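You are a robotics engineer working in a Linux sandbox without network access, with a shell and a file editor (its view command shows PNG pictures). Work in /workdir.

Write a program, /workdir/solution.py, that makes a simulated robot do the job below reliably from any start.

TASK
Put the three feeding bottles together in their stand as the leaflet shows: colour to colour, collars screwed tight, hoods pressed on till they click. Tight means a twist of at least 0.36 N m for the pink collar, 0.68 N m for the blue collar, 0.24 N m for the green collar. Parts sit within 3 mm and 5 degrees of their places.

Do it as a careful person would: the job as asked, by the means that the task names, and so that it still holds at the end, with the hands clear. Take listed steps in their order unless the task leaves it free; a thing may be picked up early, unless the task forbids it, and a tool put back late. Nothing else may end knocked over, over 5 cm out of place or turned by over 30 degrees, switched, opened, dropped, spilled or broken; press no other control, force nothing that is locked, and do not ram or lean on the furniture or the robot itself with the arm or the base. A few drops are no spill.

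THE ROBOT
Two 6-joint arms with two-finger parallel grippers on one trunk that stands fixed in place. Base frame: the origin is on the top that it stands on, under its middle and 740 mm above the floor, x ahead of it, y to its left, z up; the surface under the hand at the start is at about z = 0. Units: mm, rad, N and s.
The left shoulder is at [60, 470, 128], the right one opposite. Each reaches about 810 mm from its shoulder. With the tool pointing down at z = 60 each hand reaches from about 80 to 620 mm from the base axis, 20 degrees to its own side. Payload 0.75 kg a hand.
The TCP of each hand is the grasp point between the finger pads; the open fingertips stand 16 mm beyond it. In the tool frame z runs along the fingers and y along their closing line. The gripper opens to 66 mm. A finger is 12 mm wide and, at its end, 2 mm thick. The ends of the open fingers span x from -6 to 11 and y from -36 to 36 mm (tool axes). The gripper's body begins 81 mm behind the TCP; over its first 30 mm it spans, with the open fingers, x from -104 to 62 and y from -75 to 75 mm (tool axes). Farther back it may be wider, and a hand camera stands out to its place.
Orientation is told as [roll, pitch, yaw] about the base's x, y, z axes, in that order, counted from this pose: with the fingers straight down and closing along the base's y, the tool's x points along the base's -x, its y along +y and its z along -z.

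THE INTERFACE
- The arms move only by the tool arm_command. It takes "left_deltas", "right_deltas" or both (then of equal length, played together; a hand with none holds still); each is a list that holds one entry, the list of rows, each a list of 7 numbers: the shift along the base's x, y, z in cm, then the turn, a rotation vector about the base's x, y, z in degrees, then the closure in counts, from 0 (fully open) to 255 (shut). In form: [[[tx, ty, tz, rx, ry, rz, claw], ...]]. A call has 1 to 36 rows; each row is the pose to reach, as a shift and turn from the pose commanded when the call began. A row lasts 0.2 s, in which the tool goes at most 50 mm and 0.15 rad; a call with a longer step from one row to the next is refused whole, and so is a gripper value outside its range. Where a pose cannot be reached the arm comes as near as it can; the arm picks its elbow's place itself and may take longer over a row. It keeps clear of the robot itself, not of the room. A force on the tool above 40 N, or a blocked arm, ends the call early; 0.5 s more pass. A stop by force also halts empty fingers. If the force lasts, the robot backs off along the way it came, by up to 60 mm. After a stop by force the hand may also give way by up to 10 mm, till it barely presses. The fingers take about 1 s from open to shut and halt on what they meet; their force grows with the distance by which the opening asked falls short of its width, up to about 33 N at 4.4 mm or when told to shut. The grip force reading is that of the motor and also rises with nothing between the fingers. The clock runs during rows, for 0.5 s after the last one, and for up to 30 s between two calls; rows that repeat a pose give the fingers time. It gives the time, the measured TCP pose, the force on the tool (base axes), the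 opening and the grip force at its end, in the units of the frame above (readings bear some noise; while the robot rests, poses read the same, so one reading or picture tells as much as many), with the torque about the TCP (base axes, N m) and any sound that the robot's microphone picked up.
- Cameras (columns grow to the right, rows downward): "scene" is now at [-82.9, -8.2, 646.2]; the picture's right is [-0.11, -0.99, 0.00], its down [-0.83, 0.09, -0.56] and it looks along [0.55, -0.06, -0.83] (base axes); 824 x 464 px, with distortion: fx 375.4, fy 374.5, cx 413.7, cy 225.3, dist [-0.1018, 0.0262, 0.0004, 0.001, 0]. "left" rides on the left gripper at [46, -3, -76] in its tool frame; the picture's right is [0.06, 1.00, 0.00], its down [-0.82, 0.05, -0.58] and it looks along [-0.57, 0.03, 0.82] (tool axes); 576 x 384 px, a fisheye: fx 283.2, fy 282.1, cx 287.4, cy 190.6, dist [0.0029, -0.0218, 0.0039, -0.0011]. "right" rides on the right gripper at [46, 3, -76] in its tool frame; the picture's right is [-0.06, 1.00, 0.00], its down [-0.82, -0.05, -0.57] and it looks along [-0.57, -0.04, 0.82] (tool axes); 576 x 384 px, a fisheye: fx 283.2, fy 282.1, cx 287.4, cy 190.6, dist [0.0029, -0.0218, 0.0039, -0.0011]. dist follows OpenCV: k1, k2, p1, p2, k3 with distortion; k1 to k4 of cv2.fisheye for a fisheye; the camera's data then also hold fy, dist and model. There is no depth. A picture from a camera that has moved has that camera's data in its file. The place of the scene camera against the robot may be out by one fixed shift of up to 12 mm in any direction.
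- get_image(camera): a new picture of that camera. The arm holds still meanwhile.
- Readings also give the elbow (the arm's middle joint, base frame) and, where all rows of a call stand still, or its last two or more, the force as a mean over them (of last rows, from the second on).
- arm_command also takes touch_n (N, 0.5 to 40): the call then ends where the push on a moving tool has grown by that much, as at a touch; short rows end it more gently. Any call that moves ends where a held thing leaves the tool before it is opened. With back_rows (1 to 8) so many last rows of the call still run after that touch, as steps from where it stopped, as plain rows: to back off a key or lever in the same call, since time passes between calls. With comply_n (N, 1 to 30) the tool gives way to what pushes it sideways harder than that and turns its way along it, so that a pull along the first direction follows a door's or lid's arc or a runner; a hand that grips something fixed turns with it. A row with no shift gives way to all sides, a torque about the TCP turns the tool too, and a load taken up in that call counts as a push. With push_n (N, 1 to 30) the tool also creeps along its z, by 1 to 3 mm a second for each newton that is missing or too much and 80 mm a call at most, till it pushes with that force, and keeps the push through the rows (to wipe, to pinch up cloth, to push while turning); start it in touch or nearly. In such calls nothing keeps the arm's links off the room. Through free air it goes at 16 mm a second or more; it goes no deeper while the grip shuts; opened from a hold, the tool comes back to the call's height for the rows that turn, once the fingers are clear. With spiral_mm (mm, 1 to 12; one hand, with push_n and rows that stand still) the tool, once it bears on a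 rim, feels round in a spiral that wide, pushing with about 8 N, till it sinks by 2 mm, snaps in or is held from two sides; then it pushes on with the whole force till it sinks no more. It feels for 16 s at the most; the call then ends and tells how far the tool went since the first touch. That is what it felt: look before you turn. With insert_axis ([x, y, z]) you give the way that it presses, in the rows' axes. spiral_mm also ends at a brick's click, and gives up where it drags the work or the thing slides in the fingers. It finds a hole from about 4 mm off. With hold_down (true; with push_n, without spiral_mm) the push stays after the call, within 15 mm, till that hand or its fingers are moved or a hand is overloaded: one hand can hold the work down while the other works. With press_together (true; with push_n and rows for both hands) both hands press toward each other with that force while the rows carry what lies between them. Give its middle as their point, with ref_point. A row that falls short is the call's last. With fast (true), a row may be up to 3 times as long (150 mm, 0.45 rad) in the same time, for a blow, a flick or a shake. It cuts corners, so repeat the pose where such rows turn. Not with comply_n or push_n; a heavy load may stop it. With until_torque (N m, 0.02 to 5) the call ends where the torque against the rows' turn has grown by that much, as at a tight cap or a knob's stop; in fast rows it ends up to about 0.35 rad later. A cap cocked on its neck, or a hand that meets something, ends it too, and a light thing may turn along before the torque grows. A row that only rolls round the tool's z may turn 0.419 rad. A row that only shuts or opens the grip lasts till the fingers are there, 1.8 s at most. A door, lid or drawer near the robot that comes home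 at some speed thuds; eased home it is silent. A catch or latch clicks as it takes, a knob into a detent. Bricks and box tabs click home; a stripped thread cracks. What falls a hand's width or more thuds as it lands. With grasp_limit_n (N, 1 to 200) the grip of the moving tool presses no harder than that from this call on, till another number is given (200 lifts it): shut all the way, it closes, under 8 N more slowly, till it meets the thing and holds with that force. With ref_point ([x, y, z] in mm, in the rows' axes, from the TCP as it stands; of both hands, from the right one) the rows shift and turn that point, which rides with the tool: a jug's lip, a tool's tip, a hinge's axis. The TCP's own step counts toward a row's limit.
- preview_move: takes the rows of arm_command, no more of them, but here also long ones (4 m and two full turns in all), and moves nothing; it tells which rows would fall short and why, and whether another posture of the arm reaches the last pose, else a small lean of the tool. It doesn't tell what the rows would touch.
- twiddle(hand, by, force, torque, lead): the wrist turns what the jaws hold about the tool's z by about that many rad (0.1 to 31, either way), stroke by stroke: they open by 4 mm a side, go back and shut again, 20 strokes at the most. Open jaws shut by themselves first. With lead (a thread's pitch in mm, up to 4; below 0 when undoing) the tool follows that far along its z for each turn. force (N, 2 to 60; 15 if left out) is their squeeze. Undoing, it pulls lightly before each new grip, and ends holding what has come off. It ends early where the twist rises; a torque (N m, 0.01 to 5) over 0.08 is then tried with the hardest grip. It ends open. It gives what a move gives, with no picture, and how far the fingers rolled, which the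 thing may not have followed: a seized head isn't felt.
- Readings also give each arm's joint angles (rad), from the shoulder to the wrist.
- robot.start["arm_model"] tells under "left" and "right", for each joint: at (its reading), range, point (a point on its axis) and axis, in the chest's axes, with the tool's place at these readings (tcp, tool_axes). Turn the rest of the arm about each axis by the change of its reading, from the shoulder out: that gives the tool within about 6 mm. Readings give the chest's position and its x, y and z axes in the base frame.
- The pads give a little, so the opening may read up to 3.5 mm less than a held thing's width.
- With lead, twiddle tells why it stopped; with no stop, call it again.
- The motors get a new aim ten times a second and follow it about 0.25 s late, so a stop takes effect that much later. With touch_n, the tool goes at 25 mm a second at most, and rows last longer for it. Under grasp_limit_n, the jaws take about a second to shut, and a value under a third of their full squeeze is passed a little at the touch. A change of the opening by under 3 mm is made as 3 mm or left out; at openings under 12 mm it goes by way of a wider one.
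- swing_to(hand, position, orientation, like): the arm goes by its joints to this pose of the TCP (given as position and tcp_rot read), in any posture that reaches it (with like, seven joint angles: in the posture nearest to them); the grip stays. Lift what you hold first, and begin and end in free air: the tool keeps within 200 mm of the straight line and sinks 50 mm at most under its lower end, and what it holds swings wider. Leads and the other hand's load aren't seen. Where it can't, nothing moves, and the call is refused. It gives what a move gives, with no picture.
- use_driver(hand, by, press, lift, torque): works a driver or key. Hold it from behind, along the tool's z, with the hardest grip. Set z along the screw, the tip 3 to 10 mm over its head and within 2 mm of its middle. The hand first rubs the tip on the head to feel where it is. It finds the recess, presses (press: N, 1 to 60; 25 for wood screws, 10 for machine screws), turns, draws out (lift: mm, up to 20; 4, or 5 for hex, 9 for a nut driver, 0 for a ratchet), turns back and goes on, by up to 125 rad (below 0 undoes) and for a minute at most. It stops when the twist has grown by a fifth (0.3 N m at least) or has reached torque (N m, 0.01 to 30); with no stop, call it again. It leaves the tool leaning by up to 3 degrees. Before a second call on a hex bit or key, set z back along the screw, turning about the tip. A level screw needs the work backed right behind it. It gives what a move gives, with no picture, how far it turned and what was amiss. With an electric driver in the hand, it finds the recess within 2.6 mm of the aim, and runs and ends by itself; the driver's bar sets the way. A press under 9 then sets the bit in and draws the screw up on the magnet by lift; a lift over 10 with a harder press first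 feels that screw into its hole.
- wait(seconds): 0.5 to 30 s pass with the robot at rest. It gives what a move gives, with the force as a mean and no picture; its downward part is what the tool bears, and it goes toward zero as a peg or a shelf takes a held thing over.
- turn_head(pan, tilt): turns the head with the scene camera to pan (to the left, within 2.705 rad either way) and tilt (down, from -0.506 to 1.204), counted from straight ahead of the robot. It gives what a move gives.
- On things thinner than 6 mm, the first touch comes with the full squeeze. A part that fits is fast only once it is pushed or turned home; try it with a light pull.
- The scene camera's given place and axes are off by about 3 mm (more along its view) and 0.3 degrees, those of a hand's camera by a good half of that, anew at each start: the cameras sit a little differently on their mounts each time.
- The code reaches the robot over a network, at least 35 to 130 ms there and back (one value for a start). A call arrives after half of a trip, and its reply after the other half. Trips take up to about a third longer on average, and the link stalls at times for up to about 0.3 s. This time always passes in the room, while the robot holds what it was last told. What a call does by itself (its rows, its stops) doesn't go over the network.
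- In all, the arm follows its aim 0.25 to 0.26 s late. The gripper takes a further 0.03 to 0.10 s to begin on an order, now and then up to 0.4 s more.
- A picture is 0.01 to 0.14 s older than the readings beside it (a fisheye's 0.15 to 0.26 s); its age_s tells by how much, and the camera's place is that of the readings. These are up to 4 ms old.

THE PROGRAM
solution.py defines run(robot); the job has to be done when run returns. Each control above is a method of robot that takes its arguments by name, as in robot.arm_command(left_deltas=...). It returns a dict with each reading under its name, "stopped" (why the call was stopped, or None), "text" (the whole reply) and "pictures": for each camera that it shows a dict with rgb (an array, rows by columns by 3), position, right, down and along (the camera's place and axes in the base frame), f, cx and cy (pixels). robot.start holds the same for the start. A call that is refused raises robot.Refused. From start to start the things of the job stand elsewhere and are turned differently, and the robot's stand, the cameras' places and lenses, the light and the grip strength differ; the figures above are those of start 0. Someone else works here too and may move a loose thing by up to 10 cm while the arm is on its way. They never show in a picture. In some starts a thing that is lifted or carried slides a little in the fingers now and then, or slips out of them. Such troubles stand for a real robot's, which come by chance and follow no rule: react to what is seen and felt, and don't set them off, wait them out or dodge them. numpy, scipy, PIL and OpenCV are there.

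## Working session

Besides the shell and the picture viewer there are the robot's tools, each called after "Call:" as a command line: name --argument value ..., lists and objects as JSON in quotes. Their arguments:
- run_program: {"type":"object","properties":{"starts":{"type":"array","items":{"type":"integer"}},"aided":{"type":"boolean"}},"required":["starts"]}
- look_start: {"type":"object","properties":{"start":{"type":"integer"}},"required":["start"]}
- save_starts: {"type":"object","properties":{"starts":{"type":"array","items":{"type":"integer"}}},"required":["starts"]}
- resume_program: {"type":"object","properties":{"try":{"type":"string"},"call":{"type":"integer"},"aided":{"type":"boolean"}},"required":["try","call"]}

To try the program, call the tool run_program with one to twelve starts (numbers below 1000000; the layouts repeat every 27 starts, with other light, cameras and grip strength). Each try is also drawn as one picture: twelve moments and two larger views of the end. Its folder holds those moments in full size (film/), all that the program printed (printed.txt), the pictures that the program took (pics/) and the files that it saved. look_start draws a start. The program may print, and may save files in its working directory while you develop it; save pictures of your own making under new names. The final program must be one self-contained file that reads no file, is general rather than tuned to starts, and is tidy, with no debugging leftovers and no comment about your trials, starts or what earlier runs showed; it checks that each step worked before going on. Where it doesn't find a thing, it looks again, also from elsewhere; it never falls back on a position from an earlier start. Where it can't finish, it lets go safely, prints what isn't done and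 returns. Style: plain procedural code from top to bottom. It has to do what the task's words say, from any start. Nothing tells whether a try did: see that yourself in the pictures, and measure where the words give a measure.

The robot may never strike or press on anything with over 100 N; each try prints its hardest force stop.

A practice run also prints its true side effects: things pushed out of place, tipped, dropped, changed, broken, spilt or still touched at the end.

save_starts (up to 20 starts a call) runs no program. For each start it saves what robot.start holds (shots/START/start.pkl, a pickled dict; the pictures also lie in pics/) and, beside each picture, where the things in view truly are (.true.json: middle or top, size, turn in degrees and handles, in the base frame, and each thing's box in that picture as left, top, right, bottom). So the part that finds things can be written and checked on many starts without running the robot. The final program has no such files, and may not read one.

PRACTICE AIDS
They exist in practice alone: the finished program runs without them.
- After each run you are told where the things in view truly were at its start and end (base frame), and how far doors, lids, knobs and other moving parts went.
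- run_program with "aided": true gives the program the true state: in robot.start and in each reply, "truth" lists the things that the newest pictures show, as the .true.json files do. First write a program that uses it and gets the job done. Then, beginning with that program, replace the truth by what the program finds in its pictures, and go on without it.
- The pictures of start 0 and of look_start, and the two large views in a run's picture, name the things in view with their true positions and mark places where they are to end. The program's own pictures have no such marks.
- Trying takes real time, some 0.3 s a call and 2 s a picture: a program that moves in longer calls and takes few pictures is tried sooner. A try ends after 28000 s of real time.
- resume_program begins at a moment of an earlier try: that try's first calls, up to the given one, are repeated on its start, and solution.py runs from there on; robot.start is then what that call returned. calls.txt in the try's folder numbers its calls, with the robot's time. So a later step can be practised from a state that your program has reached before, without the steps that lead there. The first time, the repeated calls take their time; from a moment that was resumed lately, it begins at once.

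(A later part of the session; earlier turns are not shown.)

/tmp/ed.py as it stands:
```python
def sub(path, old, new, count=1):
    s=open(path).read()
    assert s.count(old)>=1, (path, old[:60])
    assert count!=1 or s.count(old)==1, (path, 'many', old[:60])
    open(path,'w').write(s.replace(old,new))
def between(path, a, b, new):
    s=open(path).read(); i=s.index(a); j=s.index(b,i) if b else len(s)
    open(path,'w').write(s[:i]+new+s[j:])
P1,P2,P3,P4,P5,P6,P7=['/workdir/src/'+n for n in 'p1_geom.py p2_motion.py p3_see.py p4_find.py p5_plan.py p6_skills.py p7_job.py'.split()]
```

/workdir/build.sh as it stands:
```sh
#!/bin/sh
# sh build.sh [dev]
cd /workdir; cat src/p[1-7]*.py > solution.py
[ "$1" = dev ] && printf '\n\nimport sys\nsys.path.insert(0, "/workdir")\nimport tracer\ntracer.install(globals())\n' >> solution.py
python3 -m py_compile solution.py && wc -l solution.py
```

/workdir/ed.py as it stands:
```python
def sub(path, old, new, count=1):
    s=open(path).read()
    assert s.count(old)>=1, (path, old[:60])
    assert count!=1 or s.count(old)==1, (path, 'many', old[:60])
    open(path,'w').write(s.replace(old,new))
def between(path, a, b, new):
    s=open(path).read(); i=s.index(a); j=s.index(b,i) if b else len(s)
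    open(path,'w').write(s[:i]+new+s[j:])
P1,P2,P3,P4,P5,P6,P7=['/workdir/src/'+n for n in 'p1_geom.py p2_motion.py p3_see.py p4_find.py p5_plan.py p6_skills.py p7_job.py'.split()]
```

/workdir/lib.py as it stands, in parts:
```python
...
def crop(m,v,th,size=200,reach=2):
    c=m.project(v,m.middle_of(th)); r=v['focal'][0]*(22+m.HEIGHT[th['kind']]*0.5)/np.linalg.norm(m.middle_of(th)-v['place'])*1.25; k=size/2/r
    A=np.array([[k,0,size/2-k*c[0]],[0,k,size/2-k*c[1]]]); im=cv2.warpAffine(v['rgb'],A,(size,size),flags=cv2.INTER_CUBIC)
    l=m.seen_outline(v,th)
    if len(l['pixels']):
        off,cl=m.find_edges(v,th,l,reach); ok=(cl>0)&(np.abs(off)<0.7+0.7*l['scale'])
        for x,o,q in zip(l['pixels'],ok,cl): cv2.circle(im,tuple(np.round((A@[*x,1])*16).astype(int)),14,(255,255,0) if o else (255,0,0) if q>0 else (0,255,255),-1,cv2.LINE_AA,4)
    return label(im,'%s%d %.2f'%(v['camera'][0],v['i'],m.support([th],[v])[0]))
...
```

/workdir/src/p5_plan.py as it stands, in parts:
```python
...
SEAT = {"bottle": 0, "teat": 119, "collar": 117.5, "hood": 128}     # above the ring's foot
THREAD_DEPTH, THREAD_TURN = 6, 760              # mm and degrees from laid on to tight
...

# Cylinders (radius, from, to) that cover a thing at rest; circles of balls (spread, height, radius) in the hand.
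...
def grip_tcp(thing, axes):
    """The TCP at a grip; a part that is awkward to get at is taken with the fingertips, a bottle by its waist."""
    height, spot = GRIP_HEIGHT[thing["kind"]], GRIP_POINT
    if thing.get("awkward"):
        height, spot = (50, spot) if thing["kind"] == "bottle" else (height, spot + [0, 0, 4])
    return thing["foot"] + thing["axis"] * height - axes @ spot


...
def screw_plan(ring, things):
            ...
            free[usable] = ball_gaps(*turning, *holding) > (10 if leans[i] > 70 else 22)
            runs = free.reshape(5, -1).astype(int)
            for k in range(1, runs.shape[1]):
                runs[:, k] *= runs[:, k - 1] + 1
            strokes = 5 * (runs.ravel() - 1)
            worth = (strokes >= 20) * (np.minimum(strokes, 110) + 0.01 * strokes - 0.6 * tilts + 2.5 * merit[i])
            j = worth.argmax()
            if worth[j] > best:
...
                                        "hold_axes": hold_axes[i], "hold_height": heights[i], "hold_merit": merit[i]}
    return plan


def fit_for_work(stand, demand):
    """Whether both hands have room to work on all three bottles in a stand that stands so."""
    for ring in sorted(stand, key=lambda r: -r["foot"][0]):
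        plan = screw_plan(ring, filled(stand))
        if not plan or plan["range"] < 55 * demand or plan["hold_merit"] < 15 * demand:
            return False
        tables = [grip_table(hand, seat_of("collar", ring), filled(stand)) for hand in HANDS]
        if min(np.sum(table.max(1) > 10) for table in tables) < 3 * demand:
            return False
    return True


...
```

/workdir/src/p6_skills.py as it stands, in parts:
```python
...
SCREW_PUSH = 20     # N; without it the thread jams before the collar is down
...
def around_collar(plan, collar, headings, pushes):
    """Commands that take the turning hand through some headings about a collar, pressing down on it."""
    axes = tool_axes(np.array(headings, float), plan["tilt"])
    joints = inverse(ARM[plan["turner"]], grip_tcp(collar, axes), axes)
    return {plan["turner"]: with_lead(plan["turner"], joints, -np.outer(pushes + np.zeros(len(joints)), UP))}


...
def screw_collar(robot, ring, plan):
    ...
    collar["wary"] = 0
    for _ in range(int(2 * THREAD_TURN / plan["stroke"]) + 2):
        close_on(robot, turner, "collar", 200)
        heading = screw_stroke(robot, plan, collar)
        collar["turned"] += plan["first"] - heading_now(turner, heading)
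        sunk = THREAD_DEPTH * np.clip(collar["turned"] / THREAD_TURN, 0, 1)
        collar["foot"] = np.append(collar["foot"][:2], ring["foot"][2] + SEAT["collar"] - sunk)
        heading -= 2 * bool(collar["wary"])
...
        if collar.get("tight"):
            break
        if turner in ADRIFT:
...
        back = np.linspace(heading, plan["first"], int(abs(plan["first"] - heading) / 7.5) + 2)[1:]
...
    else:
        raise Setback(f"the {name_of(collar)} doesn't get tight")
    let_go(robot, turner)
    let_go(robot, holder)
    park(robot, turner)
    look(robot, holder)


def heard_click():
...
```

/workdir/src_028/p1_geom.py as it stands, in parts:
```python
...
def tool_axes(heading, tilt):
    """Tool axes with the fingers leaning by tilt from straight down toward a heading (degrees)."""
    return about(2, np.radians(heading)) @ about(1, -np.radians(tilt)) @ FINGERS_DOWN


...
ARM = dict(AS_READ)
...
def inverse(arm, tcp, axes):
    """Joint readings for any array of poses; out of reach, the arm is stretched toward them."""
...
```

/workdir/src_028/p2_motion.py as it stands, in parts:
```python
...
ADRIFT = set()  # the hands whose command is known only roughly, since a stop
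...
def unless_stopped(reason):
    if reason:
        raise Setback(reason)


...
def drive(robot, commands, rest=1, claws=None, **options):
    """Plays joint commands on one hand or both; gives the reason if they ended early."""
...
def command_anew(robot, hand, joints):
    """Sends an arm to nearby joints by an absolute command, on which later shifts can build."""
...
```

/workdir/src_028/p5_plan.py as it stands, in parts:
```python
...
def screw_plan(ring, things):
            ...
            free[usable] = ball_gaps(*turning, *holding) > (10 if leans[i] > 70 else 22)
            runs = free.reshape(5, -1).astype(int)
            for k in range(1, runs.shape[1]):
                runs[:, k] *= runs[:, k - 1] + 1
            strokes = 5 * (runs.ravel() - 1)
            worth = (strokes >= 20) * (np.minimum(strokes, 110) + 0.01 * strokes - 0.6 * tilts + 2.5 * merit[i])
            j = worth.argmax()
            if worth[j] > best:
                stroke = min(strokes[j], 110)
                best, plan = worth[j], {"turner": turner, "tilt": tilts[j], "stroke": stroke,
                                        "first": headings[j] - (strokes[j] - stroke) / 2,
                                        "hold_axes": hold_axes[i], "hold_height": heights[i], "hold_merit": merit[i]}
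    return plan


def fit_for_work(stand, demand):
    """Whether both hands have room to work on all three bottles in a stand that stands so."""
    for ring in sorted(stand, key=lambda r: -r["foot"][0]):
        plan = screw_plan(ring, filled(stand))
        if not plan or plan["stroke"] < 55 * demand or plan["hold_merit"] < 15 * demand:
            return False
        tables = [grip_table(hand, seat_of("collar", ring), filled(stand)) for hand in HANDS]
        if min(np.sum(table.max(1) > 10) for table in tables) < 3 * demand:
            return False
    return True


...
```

```bash
cd /workdir; export OMP_NUM_THREADS=1; diff -r src src_028 | head -5; PYTHONPATH=. python3 - <<'EOF'
from ed import *
sub(P5,'''THREAD_DEPTH, THREAD_TURN = 6, 760              # mm and degrees from laid on to tight
''','''THREAD_DEPTH, THREAD_TURN = 6, 760              # mm and degrees from laid on to tight
OVERRUN = 15                                    # degrees kept free beyond a stroke, for the last pull on a collar
''')
sub(P5,'''                stroke = min(strokes[j], 110)
                best, plan = worth[j], {"turner": turner, "tilt": tilts[j], "stroke": stroke,
                                        "first": headings[j] - (strokes[j] - stroke) / 2,
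''','''                stroke = np.clip(strokes[j] - OVERRUN, 20, 110)
                best, plan = worth[j], {"turner": turner, "tilt": tilts[j], "range": strokes[j], "stroke": stroke,
                                        "first": headings[j] - max(strokes[j] - OVERRUN - stroke, 0) / 2,
''')
sub(P5,'''plan["stroke"] < 55 * demand''','''plan["range"] < 55 * demand''')
sub(P6,'''        back = np.linspace(heading, plan["first"], int(abs(plan["first"] - heading) / 7.5) + 2)[1:]
        headings = [heading] * 5 + ([] if collar.get("tight") else list(back))
        pushes, claws = np.zeros(len(headings)), np.zeros(len(headings))
        pushes[0], claws[:2] = SCREW_PUSH / 2, 255
        unless_stopped(drive(robot, around_collar(plan, collar, headings, pushes), rest=0, claws=claws))
        if collar.get("tight"):
            break
        if turner in ADRIFT:
            command_anew(robot, turner, inverse(ARM[turner], grip_tcp(collar, axes), axes))
''','''        easing = around_collar(plan, collar, [heading] * 5, np.array([SCREW_PUSH / 2, 0, 0, 0, 0]))
        unless_stopped(drive(robot, easing, rest=0, claws=[255, 255, 0, 0, 0]))
        if collar.get("tight"):
            break
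        if turner in ADRIFT:
            turned = tool_axes(heading, plan["tilt"])
            command_anew(robot, turner, inverse(ARM[turner], grip_tcp(collar, turned), turned))
        back = np.linspace(heading, plan["first"], int(abs(plan["first"] - heading) / 7.5) + 2)[1:]
        unless_stopped(drive(robot, around_collar(plan, collar, back, 0), rest=0))
''')
EOF
grep -n '"stroke"' src/*.py; python3 tq5.py | grep -v None | cut -c1-150 | head -15; sh build.sh dev; (timeout 400 python3 fake.py 0 12 > /tmp/f1.log 2>&1 &  timeout 400 python3 fake.py 0 5 > /tmp/f2.log 2>&1; wait); tail -4 /tmp/f1.log /tmp/f2.log | cut -c1-250; sh build.sh
```

```text
Only in src_028: solution_clean.txt
src/p5_plan.py:316:                best, plan = worth[j], {"turner": turner, "tilt": tilts[j], "range": strokes[j], "stroke": stroke,
src/p6_skills.py:562:    heading, last = plan["first"], plan["first"] - plan["stroke"]
src/p6_skills.py:570:            pace = 7.5 if collar["turned"] + plan["stroke"] < 0.85 * THREAD_TURN else 4.5
src/p6_skills.py:604:    for _ in range(int(2 * THREAD_TURN / plan["stroke"]) + 2):
(447, -35, 1) green right tilt 11 first 135 stroke 95 gaps [18. 15. 12. 11. 12. 12. 13. 16. 19. 23. 28. 34.] ball 14 holder 22 (ball 2) h46
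(447, -35, 1) blue right tilt 25 first 108 stroke 105 gaps [ 8. 11. 12.  9.  7.  8.  9. 12. 15. 19. 12.  9.] ball 4 holder 22 (ball 12) h70
(447, -35, 1) pink right tilt 32 first 78 stroke 50 gaps [ 8.  6.  5.  5.  5.  5.  3.  3.  5.  7. 10. 12.] ball 8 holder 24 (ball 12) h82
(450, 35, 0) green left tilt 18 first -25 stroke 95 gaps [44. 39. 34. 29. 24. 20. 16. 13. 12. 10.  9. 10.] ball 4 holder 22 (ball 12) h70
(450, 35, 0) blue left tilt 25 first 7 stroke 95 gaps [10.  9. 11. 17. 17. 13. 10.  9.  7.  8. 10. 12.] ball 14 holder 21 (ball 2) h70
(450, 35, 0) pink left tilt 32 first -12 stroke 50 gaps [ 3.  8. 14. 12. 10.  8.  5.  3.  3.  4.  5.  5.] ball 18 holder 21 (ball 2) h82
(450, -60, 10) green right tilt 11 first 152 stroke 100 gaps [23. 18. 14. 12. 11. 12. 12. 14. 18. 21. 26. 32.] ball 14 holder 20 (ball 3) h70
(450, -60, 10) blue right tilt 25 first 111 stroke 100 gaps [ 9. 12. 11.  8.  7.  8.  9. 12. 16. 18. 11.  9.] ball 4 holder 20 (ball 2) h82
(450, -60, 10) pink right tilt 32 first 82 stroke 45 gaps [ 6.  5.  5.  5.  5.  4.  3.  4.  5.  8. 10. 12.] ball 8 holder 23 (ball 12) h70
(462, 60, -10) green left tilt 4 first -41 stroke 95 gaps [35. 30. 25. 20. 17. 15. 13. 12. 13. 13. 15. 18.] ball 2 holder 20 (ball 12) h58
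(462, 60, -10) blue left tilt 25 first 4 stroke 95 gaps [13. 10.  9. 12. 18. 16. 13.  9.  9.  7.  8. 10.] ball 14 holder 21 (ball 12) h82
(462, 60, -10) pink left tilt 32 first -21 stroke 40 gaps [ 2.  6. 10. 14. 13. 11.  9.  7.  5.  3.  3.  4.] ball 25 holder 23 (ball 2) h82
(450, 85, -20) green left tilt 18 first -34 stroke 110 gaps [51. 45. 39. 33. 27. 22. 17. 14. 12. 10.  9. 11.] ball 4 holder 15 (ball 15) h82
(450, 85, -20) blue left tilt 11 first 10 stroke 95 gaps [26. 32. 32. 30. 30. 32. 32. 26. 22. 17. 14. 12.] ball 14 holder 18 (ball 15) h58
(450, 85, -20) pink left tilt 25 first -11 stroke 45 gaps [10.  9.  9.  9. 10. 12. 14. 18. 19. 17. 15. 13.] ball 25 holder 25 (ball 1) h82
2368 solution.py
2362 solution.py
tail: option used in invalid context -- 4
```

```bash
cd /workdir; for f in /tmp/f1.log /tmp/f2.log; do tail -n 5 $f | cut -c1-300; done; sed -n 590,632p src/p6_skills.py; tail -n 8 solution.py; grep -c tracer solution.py; python3 -m pyflakes solution.py 2>&1 | head
```

```text
setbacks 0 bugs 0 undone 0
12 clock 758 calls 642 [(4, [np.float64(0.79)], True), (4, [np.float64(1.07)], True), (4, [np.float64(0.7)], True)] hits 0
setbacks 0 bugs 0 undone 0
5 clock 731 calls 608 [(4, [np.float64(0.74)], True), (4, [np.float64(1.02)], True), (4, [np.float64(0.66)], True)] hits 0
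    turner, holder = plan["turner"], OTHER[plan["turner"]]
    collar, before = stack_of(ring["colour"])[2], ring["foot"]
    hold_offset = plan["hold_height"] * UP - plan["hold_axes"] @ GRIP_POINT
    axes = tool_axes(plan["first"], plan["tilt"])
    park(robot, turner)
    come_near(robot, holder, ring["foot"] + hold_offset, plan["hold_axes"])
    if np.linalg.norm(ring["foot"] - before) > 6:
        raise Setback("the stand has been moved")
    reach_in(robot, holder, ring["foot"] + hold_offset, plan["hold_axes"], 66)
    close_on(robot, holder, "bottle", 200)
    come_near(robot, turner, grip_tcp(collar, axes), axes)
    reach_in(robot, turner, grip_tcp(collar, axes), axes, 66)
    collar.setdefault("turned", 0)
    collar["wary"] = 0
    for _ in range(int(2 * THREAD_TURN / plan["stroke"]) + 2):
        close_on(robot, turner, "collar", 200)
        heading = screw_stroke(robot, plan, collar)
        collar["turned"] += plan["first"] - heading_now(turner, heading)
        sunk = THREAD_DEPTH * np.clip(collar["turned"] / THREAD_TURN, 0, 1)
        collar["foot"] = np.append(collar["foot"][:2], ring["foot"][2] + SEAT["collar"] - sunk)
        heading -= 2 * bool(collar["wary"])
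        easing = around_collar(plan, collar, [heading] * 5, np.array([SCREW_PUSH / 2, 0, 0, 0, 0]))
        unless_stopped(drive(robot, easing, rest=0, claws=[255, 255, 0, 0, 0]))
        if collar.get("tight"):
            break
        if turner in ADRIFT:
            turned = tool_axes(heading, plan["tilt"])
            command_anew(robot, turner, inverse(ARM[turner], grip_tcp(collar, turned), turned))
        back = np.linspace(heading, plan["first"], int(abs(plan["first"] - heading) / 7.5) + 2)[1:]
        unless_stopped(drive(robot, around_collar(plan, collar, back, 0), rest=0))
    else:
        raise Setback(f"the {name_of(collar)} doesn't get tight")
    let_go(robot, turner)
    let_go(robot, holder)
    park(robot, turner)
    look(robot, holder)


def heard_click():
    return any(word in sound for sound in SOUNDS for word in ("snap", "click"))


def pressing_pose(top, colour):
        attempt(robot, park, hand)


def run(robot):
    if attempt(robot, survey):
        assemble(robot)
    for undone in left_to_do():
        print("Not done:", undone)
0
python3.13: No module named pyflakes
```

```bash
cd /workdir; rm -rf src_032; cp -r src src_032; cp solution.py src_032/solution_clean.txt
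```

```text
(no output)
```

Call:
run_program --starts '[579,567,569]'

```text
start 579: the program ran to its end; ended at 955 s after 679 calls; force stops 0; side effects: none; picture: runs/032_start579/film.png
truly, at the start (base frame, mm): bottle stand middle [467.0, -20.0, 24.0], turned 90.0 degrees; pink feeding bottle middle [412.0, 270.0, 71.0], turned 90.0 degrees; latex teat middle [602.0, -260.0, 31.0], turned 90.0 degrees; blue feeding bottle middle [459.0, -322.0, 71.0], turned -14.0 degrees; latex teat middle [353.0, -148.0, 31.0], turned -114.0 degrees; green feeding bottle middle [425.0, -233.0, 71.0], turned 117.0 degrees; latex teat middle [545.0, 208.0, 31.0], turned 37.0 degrees; pink collar middle [622.0, 21.0, 20.0], turned -108.0 degrees; pink hood middle [559.0, -327.0, 32.0], turned -10.0 degrees; blue collar middle [638.0, 298.0, 20.0], turned 123.0 degrees; blue hood middle [490.0, 288.0, 32.0], turned 69.0 degrees; green collar middle [633.0, -84.0, 20.0], turned 28.0 degrees; green hood middle [360.0, 109.0, 32.0], turned 77.0 degrees; bottle leaflet middle [203.0, 2.0, 133.0], turned 91.0 degrees; bottle mat middle [502.0, -20.0, 4.0], turned 90.0 degrees; orange t-shirt middle [313.0, 508.0, 32.0], its own corners (two of the hem, then the upper outer ends) [[317.0, 429.0, 1.0], [309.0, 501.0, 1.0], [411.0, 557.0, 1.0], [236.0, 453.0, 1.0]], the middle of its top edge [336.0, 592.0, 5.0], 20% lying open
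truly, at the end (base frame, mm): bottle stand middle [447.0, -42.0, 23.0], turned -178.0 degrees; pink feeding bottle middle [530.0, -39.0, 80.0], turned 40.0 degrees; blue feeding bottle middle [447.0, -42.0, 79.0], turned -57.0 degrees; green feeding bottle middle [362.0, -45.0, 79.0], turned 125.0 degrees; pink collar middle [529.0, -39.0, 141.0], turned 177.0 degrees; pink hood middle [529.0, -39.0, 170.0], turned 55.0 degrees; blue collar middle [446.0, -42.0, 140.0], turned -75.0 degrees; blue hood middle [446.0, -42.0, 169.0], turned -13.0 degrees; green collar middle [361.0, -45.0, 139.0], turned -60.0 degrees; green hood middle [361.0, -45.0, 168.0], turned 166.0 degrees; orange t-shirt middle [313.0, 508.0, 32.0], its own corners (two of the hem, then the upper outer ends) [[317.0, 429.0, 1.0], [309.0, 501.0, 1.0], [411.0, 557.0, 1.0], [236.0, 453.0, 1.0]], the middle of its top edge [336.0, 592.0, 5.0], 20% lying open

start 567: the program ran to its end; ended at 1067 s after 741 calls; force stops 0; side effects: none; picture: runs/032_start567/film.png
truly, at the start (base frame, mm): bottle stand middle [467.0, -20.0, 24.0], turned 90.0 degrees; pink feeding bottle middle [398.0, 300.0, 71.0], turned 147.0 degrees; latex teat middle [522.0, -268.0, 31.0], turned 8.0 degrees; blue feeding bottle middle [379.0, -466.0, 27.0], turned 174.0 degrees; latex teat middle [666.0, -169.0, 27.0], turned -10.0 degrees; green feeding bottle middle [442.0, -228.0, 71.0], turned -77.0 degrees; latex teat middle [665.0, -15.0, 27.0], turned 117.0 degrees; pink collar middle [461.0, 182.0, 20.0], turned -168.0 degrees; pink hood middle [613.0, -355.0, 32.0], turned 48.0 degrees; blue collar middle [629.0, 285.0, 20.0], turned 0.0 degrees; blue hood middle [492.0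, 346.0, 29.0], turned 138.0 degrees; green collar middle [359.0, -78.0, 20.0], turned 104.0 degrees; green hood middle [373.0, 184.0, 32.0], turned 49.0 degrees; bottle leaflet middle [198.0, -30.0, 133.0], turned 93.0 degrees; bottle mat middle [502.0, -20.0, 4.0], turned 90.0 degrees; orange t-shirt middle [313.0, 508.0, 32.0], its own corners (two of the hem, then the upper outer ends) [[317.0, 429.0, 1.0], [309.0, 501.0, 1.0], [411.0, 557.0, 1.0], [236.0, 453.0, 1.0]], the middle of its top edge [336.0, 592.0, 5.0], 20% lying open
truly, at the end (base frame, mm): bottle stand middle [448.0, 60.0, 24.0], turned 169.0 degrees; pink feeding bottle middle [530.0, 42.0, 81.0], turned 84.0 degrees; blue feeding bottle middle [447.0, 58.0, 81.0], turned -6.0 degrees; green feeding bottle middle [365.0, 76.0, 81.0], turned -15.0 degrees; pink collar middle [530.0, 42.0, 141.0], turned 169.0 degrees; pink hood middle [530.0, 42.0, 170.0], turned 167.0 degrees; blue collar middle [447.0, 58.0, 141.0], turned -150.0 degrees; blue hood middle [447.0, 58.0, 170.0], turned -9.0 degrees; green collar middle [365.0, 76.0, 141.0], turned 138.0 degrees; green hood middle [365.0, 76.0, 170.0], turned -170.0 degrees; orange t-shirt middle [313.0, 508.0, 32.0], its own corners (two of the hem, then the upper outer ends) [[317.0, 429.0, 1.0], [309.0, 501.0, 1.0], [411.0, 557.0, 1.0], [236.0, 453.0, 1.0]], the middle of its top edge [336.0, 592.0, 5.0], 20% lying open
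Setback: can't bring the teat to its place

start 569: the program ran to its end; ended at 1100 s after 768 calls; force stops 0; side effects: none; picture: runs/032_start569/film.png
truly, at the start (base frame, mm): bottle stand middle [467.0, -20.0, 24.0], turned 90.0 degrees; pink feeding bottle middle [410.0, 426.0, 27.0], turned -7.0 degrees; latex teat middle [339.0, -292.0, 27.0], turned -146.0 degrees; blue feeding bottle middle [519.0, -469.0, 27.0], turned -1.0 degrees; latex teat middle [666.0, -71.0, 27.0], turned 53.0 degrees; green feeding bottle middle [468.0, -196.0, 71.0], turned -4.0 degrees; latex teat middle [356.0, 87.0, 31.0], turned 85.0 degrees; pink collar middle [365.0, -5.0, 20.0], turned 76.0 degrees; pink hood middle [515.0, -286.0, 32.0], turned 93.0 degrees; blue collar middle [623.0, 316.0, 20.0], turned 52.0 degrees; blue hood middle [509.0, 297.0, 32.0], turned 128.0 degrees; green collar middle [559.0, -208.0, 20.0], turned -82.0 degrees; green hood middle [452.0, 198.0, 32.0], turned 97.0 degrees; bottle leaflet middle [201.0, 72.0, 133.0], turned 92.0 degrees; bottle mat middle [502.0, -20.0, 4.0], turned 90.0 degrees; orange t-shirt middle [313.0, 508.0, 32.0], its own corners (two of the hem, then the upper outer ends) [[317.0, 429.0, 1.0], [309.0, 501.0, 1.0], [411.0, 557.0, 1.0], [236.0, 453.0, 1.0]], the middle of its top edge [336.0, 592.0, 5.0], 20% lying open
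truly, at the end (base frame, mm): bottle stand middle [446.0, -86.0, 24.0], turned -163.0 degrees; pink feeding bottle middle [528.0, -61.0, 81.0], turned -131.0 degrees; blue feeding bottle middle [448.0, -86.0, 81.0], turned 63.0 degrees; green feeding bottle middle [365.0, -112.0, 81.0], turned 11.0 degrees; pink collar middle [528.0, -61.0, 141.0], turned 36.0 degrees; pink hood middle [528.0, -61.0, 170.0], turned 19.0 degrees; blue collar middle [448.0, -86.0, 141.0], turned -7.0 degrees; blue hood middle [448.0, -86.0, 170.0], turned 174.0 degrees; green collar middle [365.0, -112.0, 141.0], turned -136.0 degrees; green hood middle [365.0, -112.0, 170.0], turned 148.0 degrees; orange t-shirt middle [313.0, 508.0, 32.0], its own corners (two of the hem, then the upper outer ends) [[317.0, 429.0, 1.0], [309.0, 501.0, 1.0], [411.0, 557.0, 1.0], [236.0, 453.0, 1.0]], the middle of its top edge [336.0, 592.0, 5.0], 20% lying open; bottle leaflet middle [201.0, 72.0, 133.0], turned 92.0 degrees
Setback: something lies on the hood's seat
```

```bash
cd /workdir; for d in runs/032_*; do echo $d; cat $d/printed.txt; done
```

```text
runs/032_start567
Setback: can't bring the teat to its place
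runs/032_start569
Setback: something lies on the hood's seat
runs/032_start579
```

```bash
cd /workdir; cmp solution.py runs/032_start569/solution.py && echo "same as tried"; grep -nE "tracer|truth|open\(|pickle|/workdir|imwrite" solution.py; grep -n "print(" solution.py; python3 -c "
from PIL import Image
ims=[Image.open('runs/032_start%d/film.png'%s).convert('RGB') for s in (579,567,569)]
print([a.size for a in ims])
w,h=ims[0].size
parts=[a.crop((0,int(h*0.58),w,h)) for a in ims]
W=Image.new('RGB',(w,sum(p.size[1] for p in parts))); y=0
for p in parts: W.paste(p,(0,y)); y+=p.size[1]
W.thumbnail((1700,1700)); W.save('v/a.png')
"
```

```text
same as tried
2211:        print("Setback:", setback)
2362:        print("Not done:", undone)
[(1280, 1000), (1280, 1000), (1280, 1000)]
```

View /workdir/v/a.png

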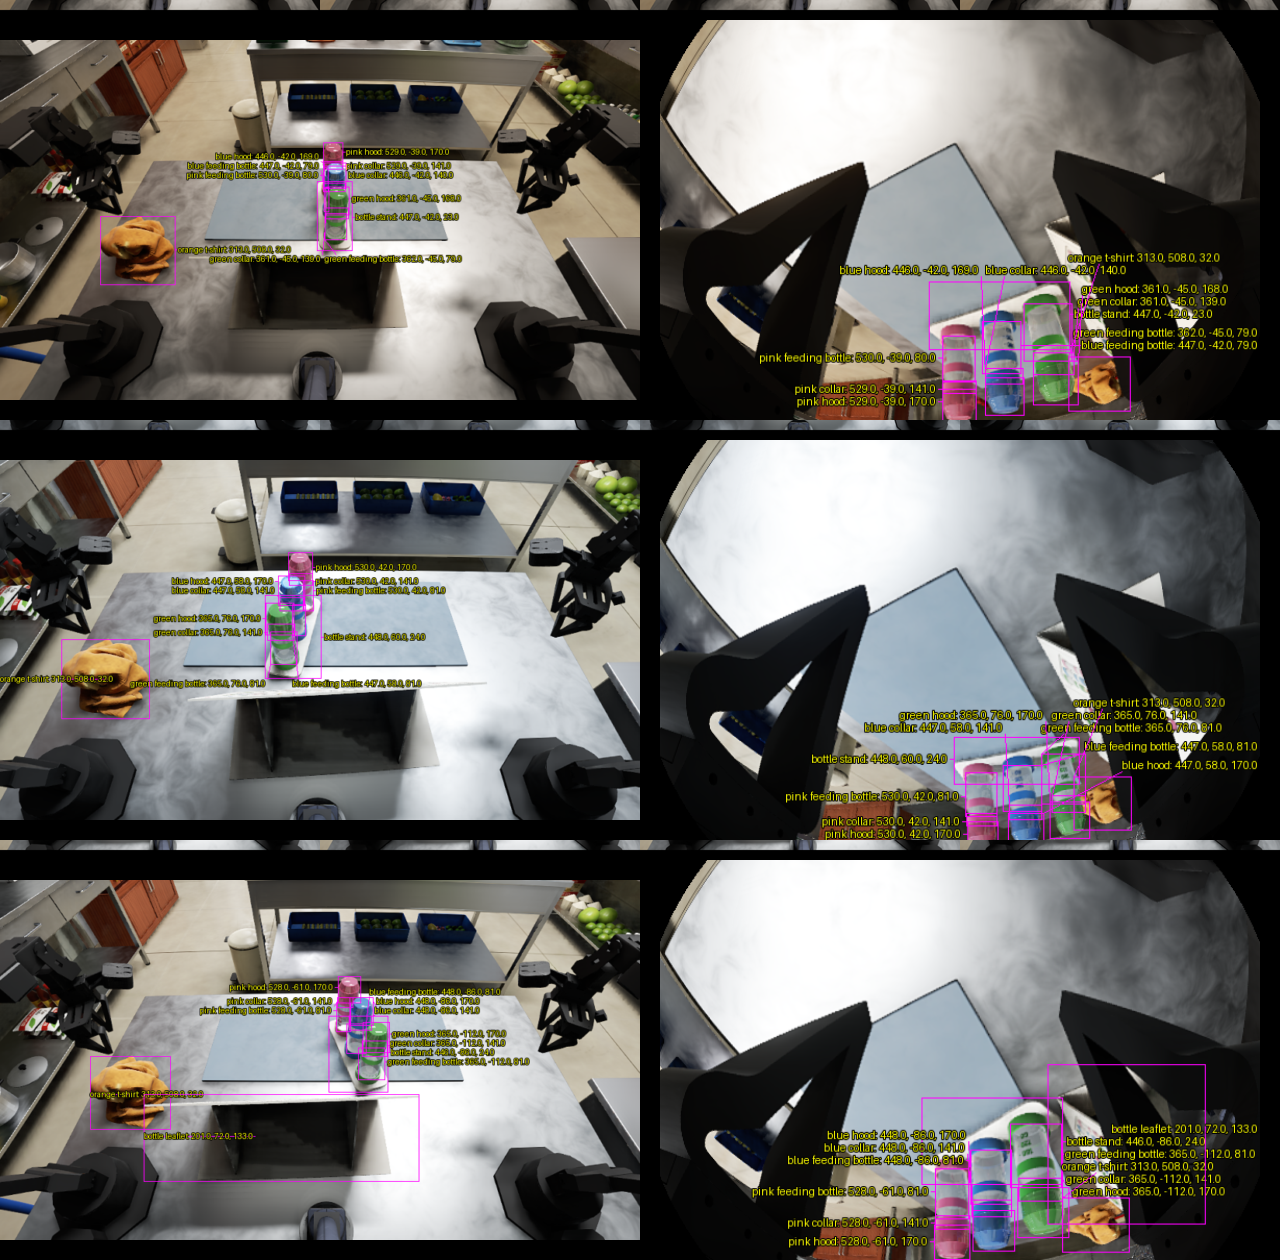

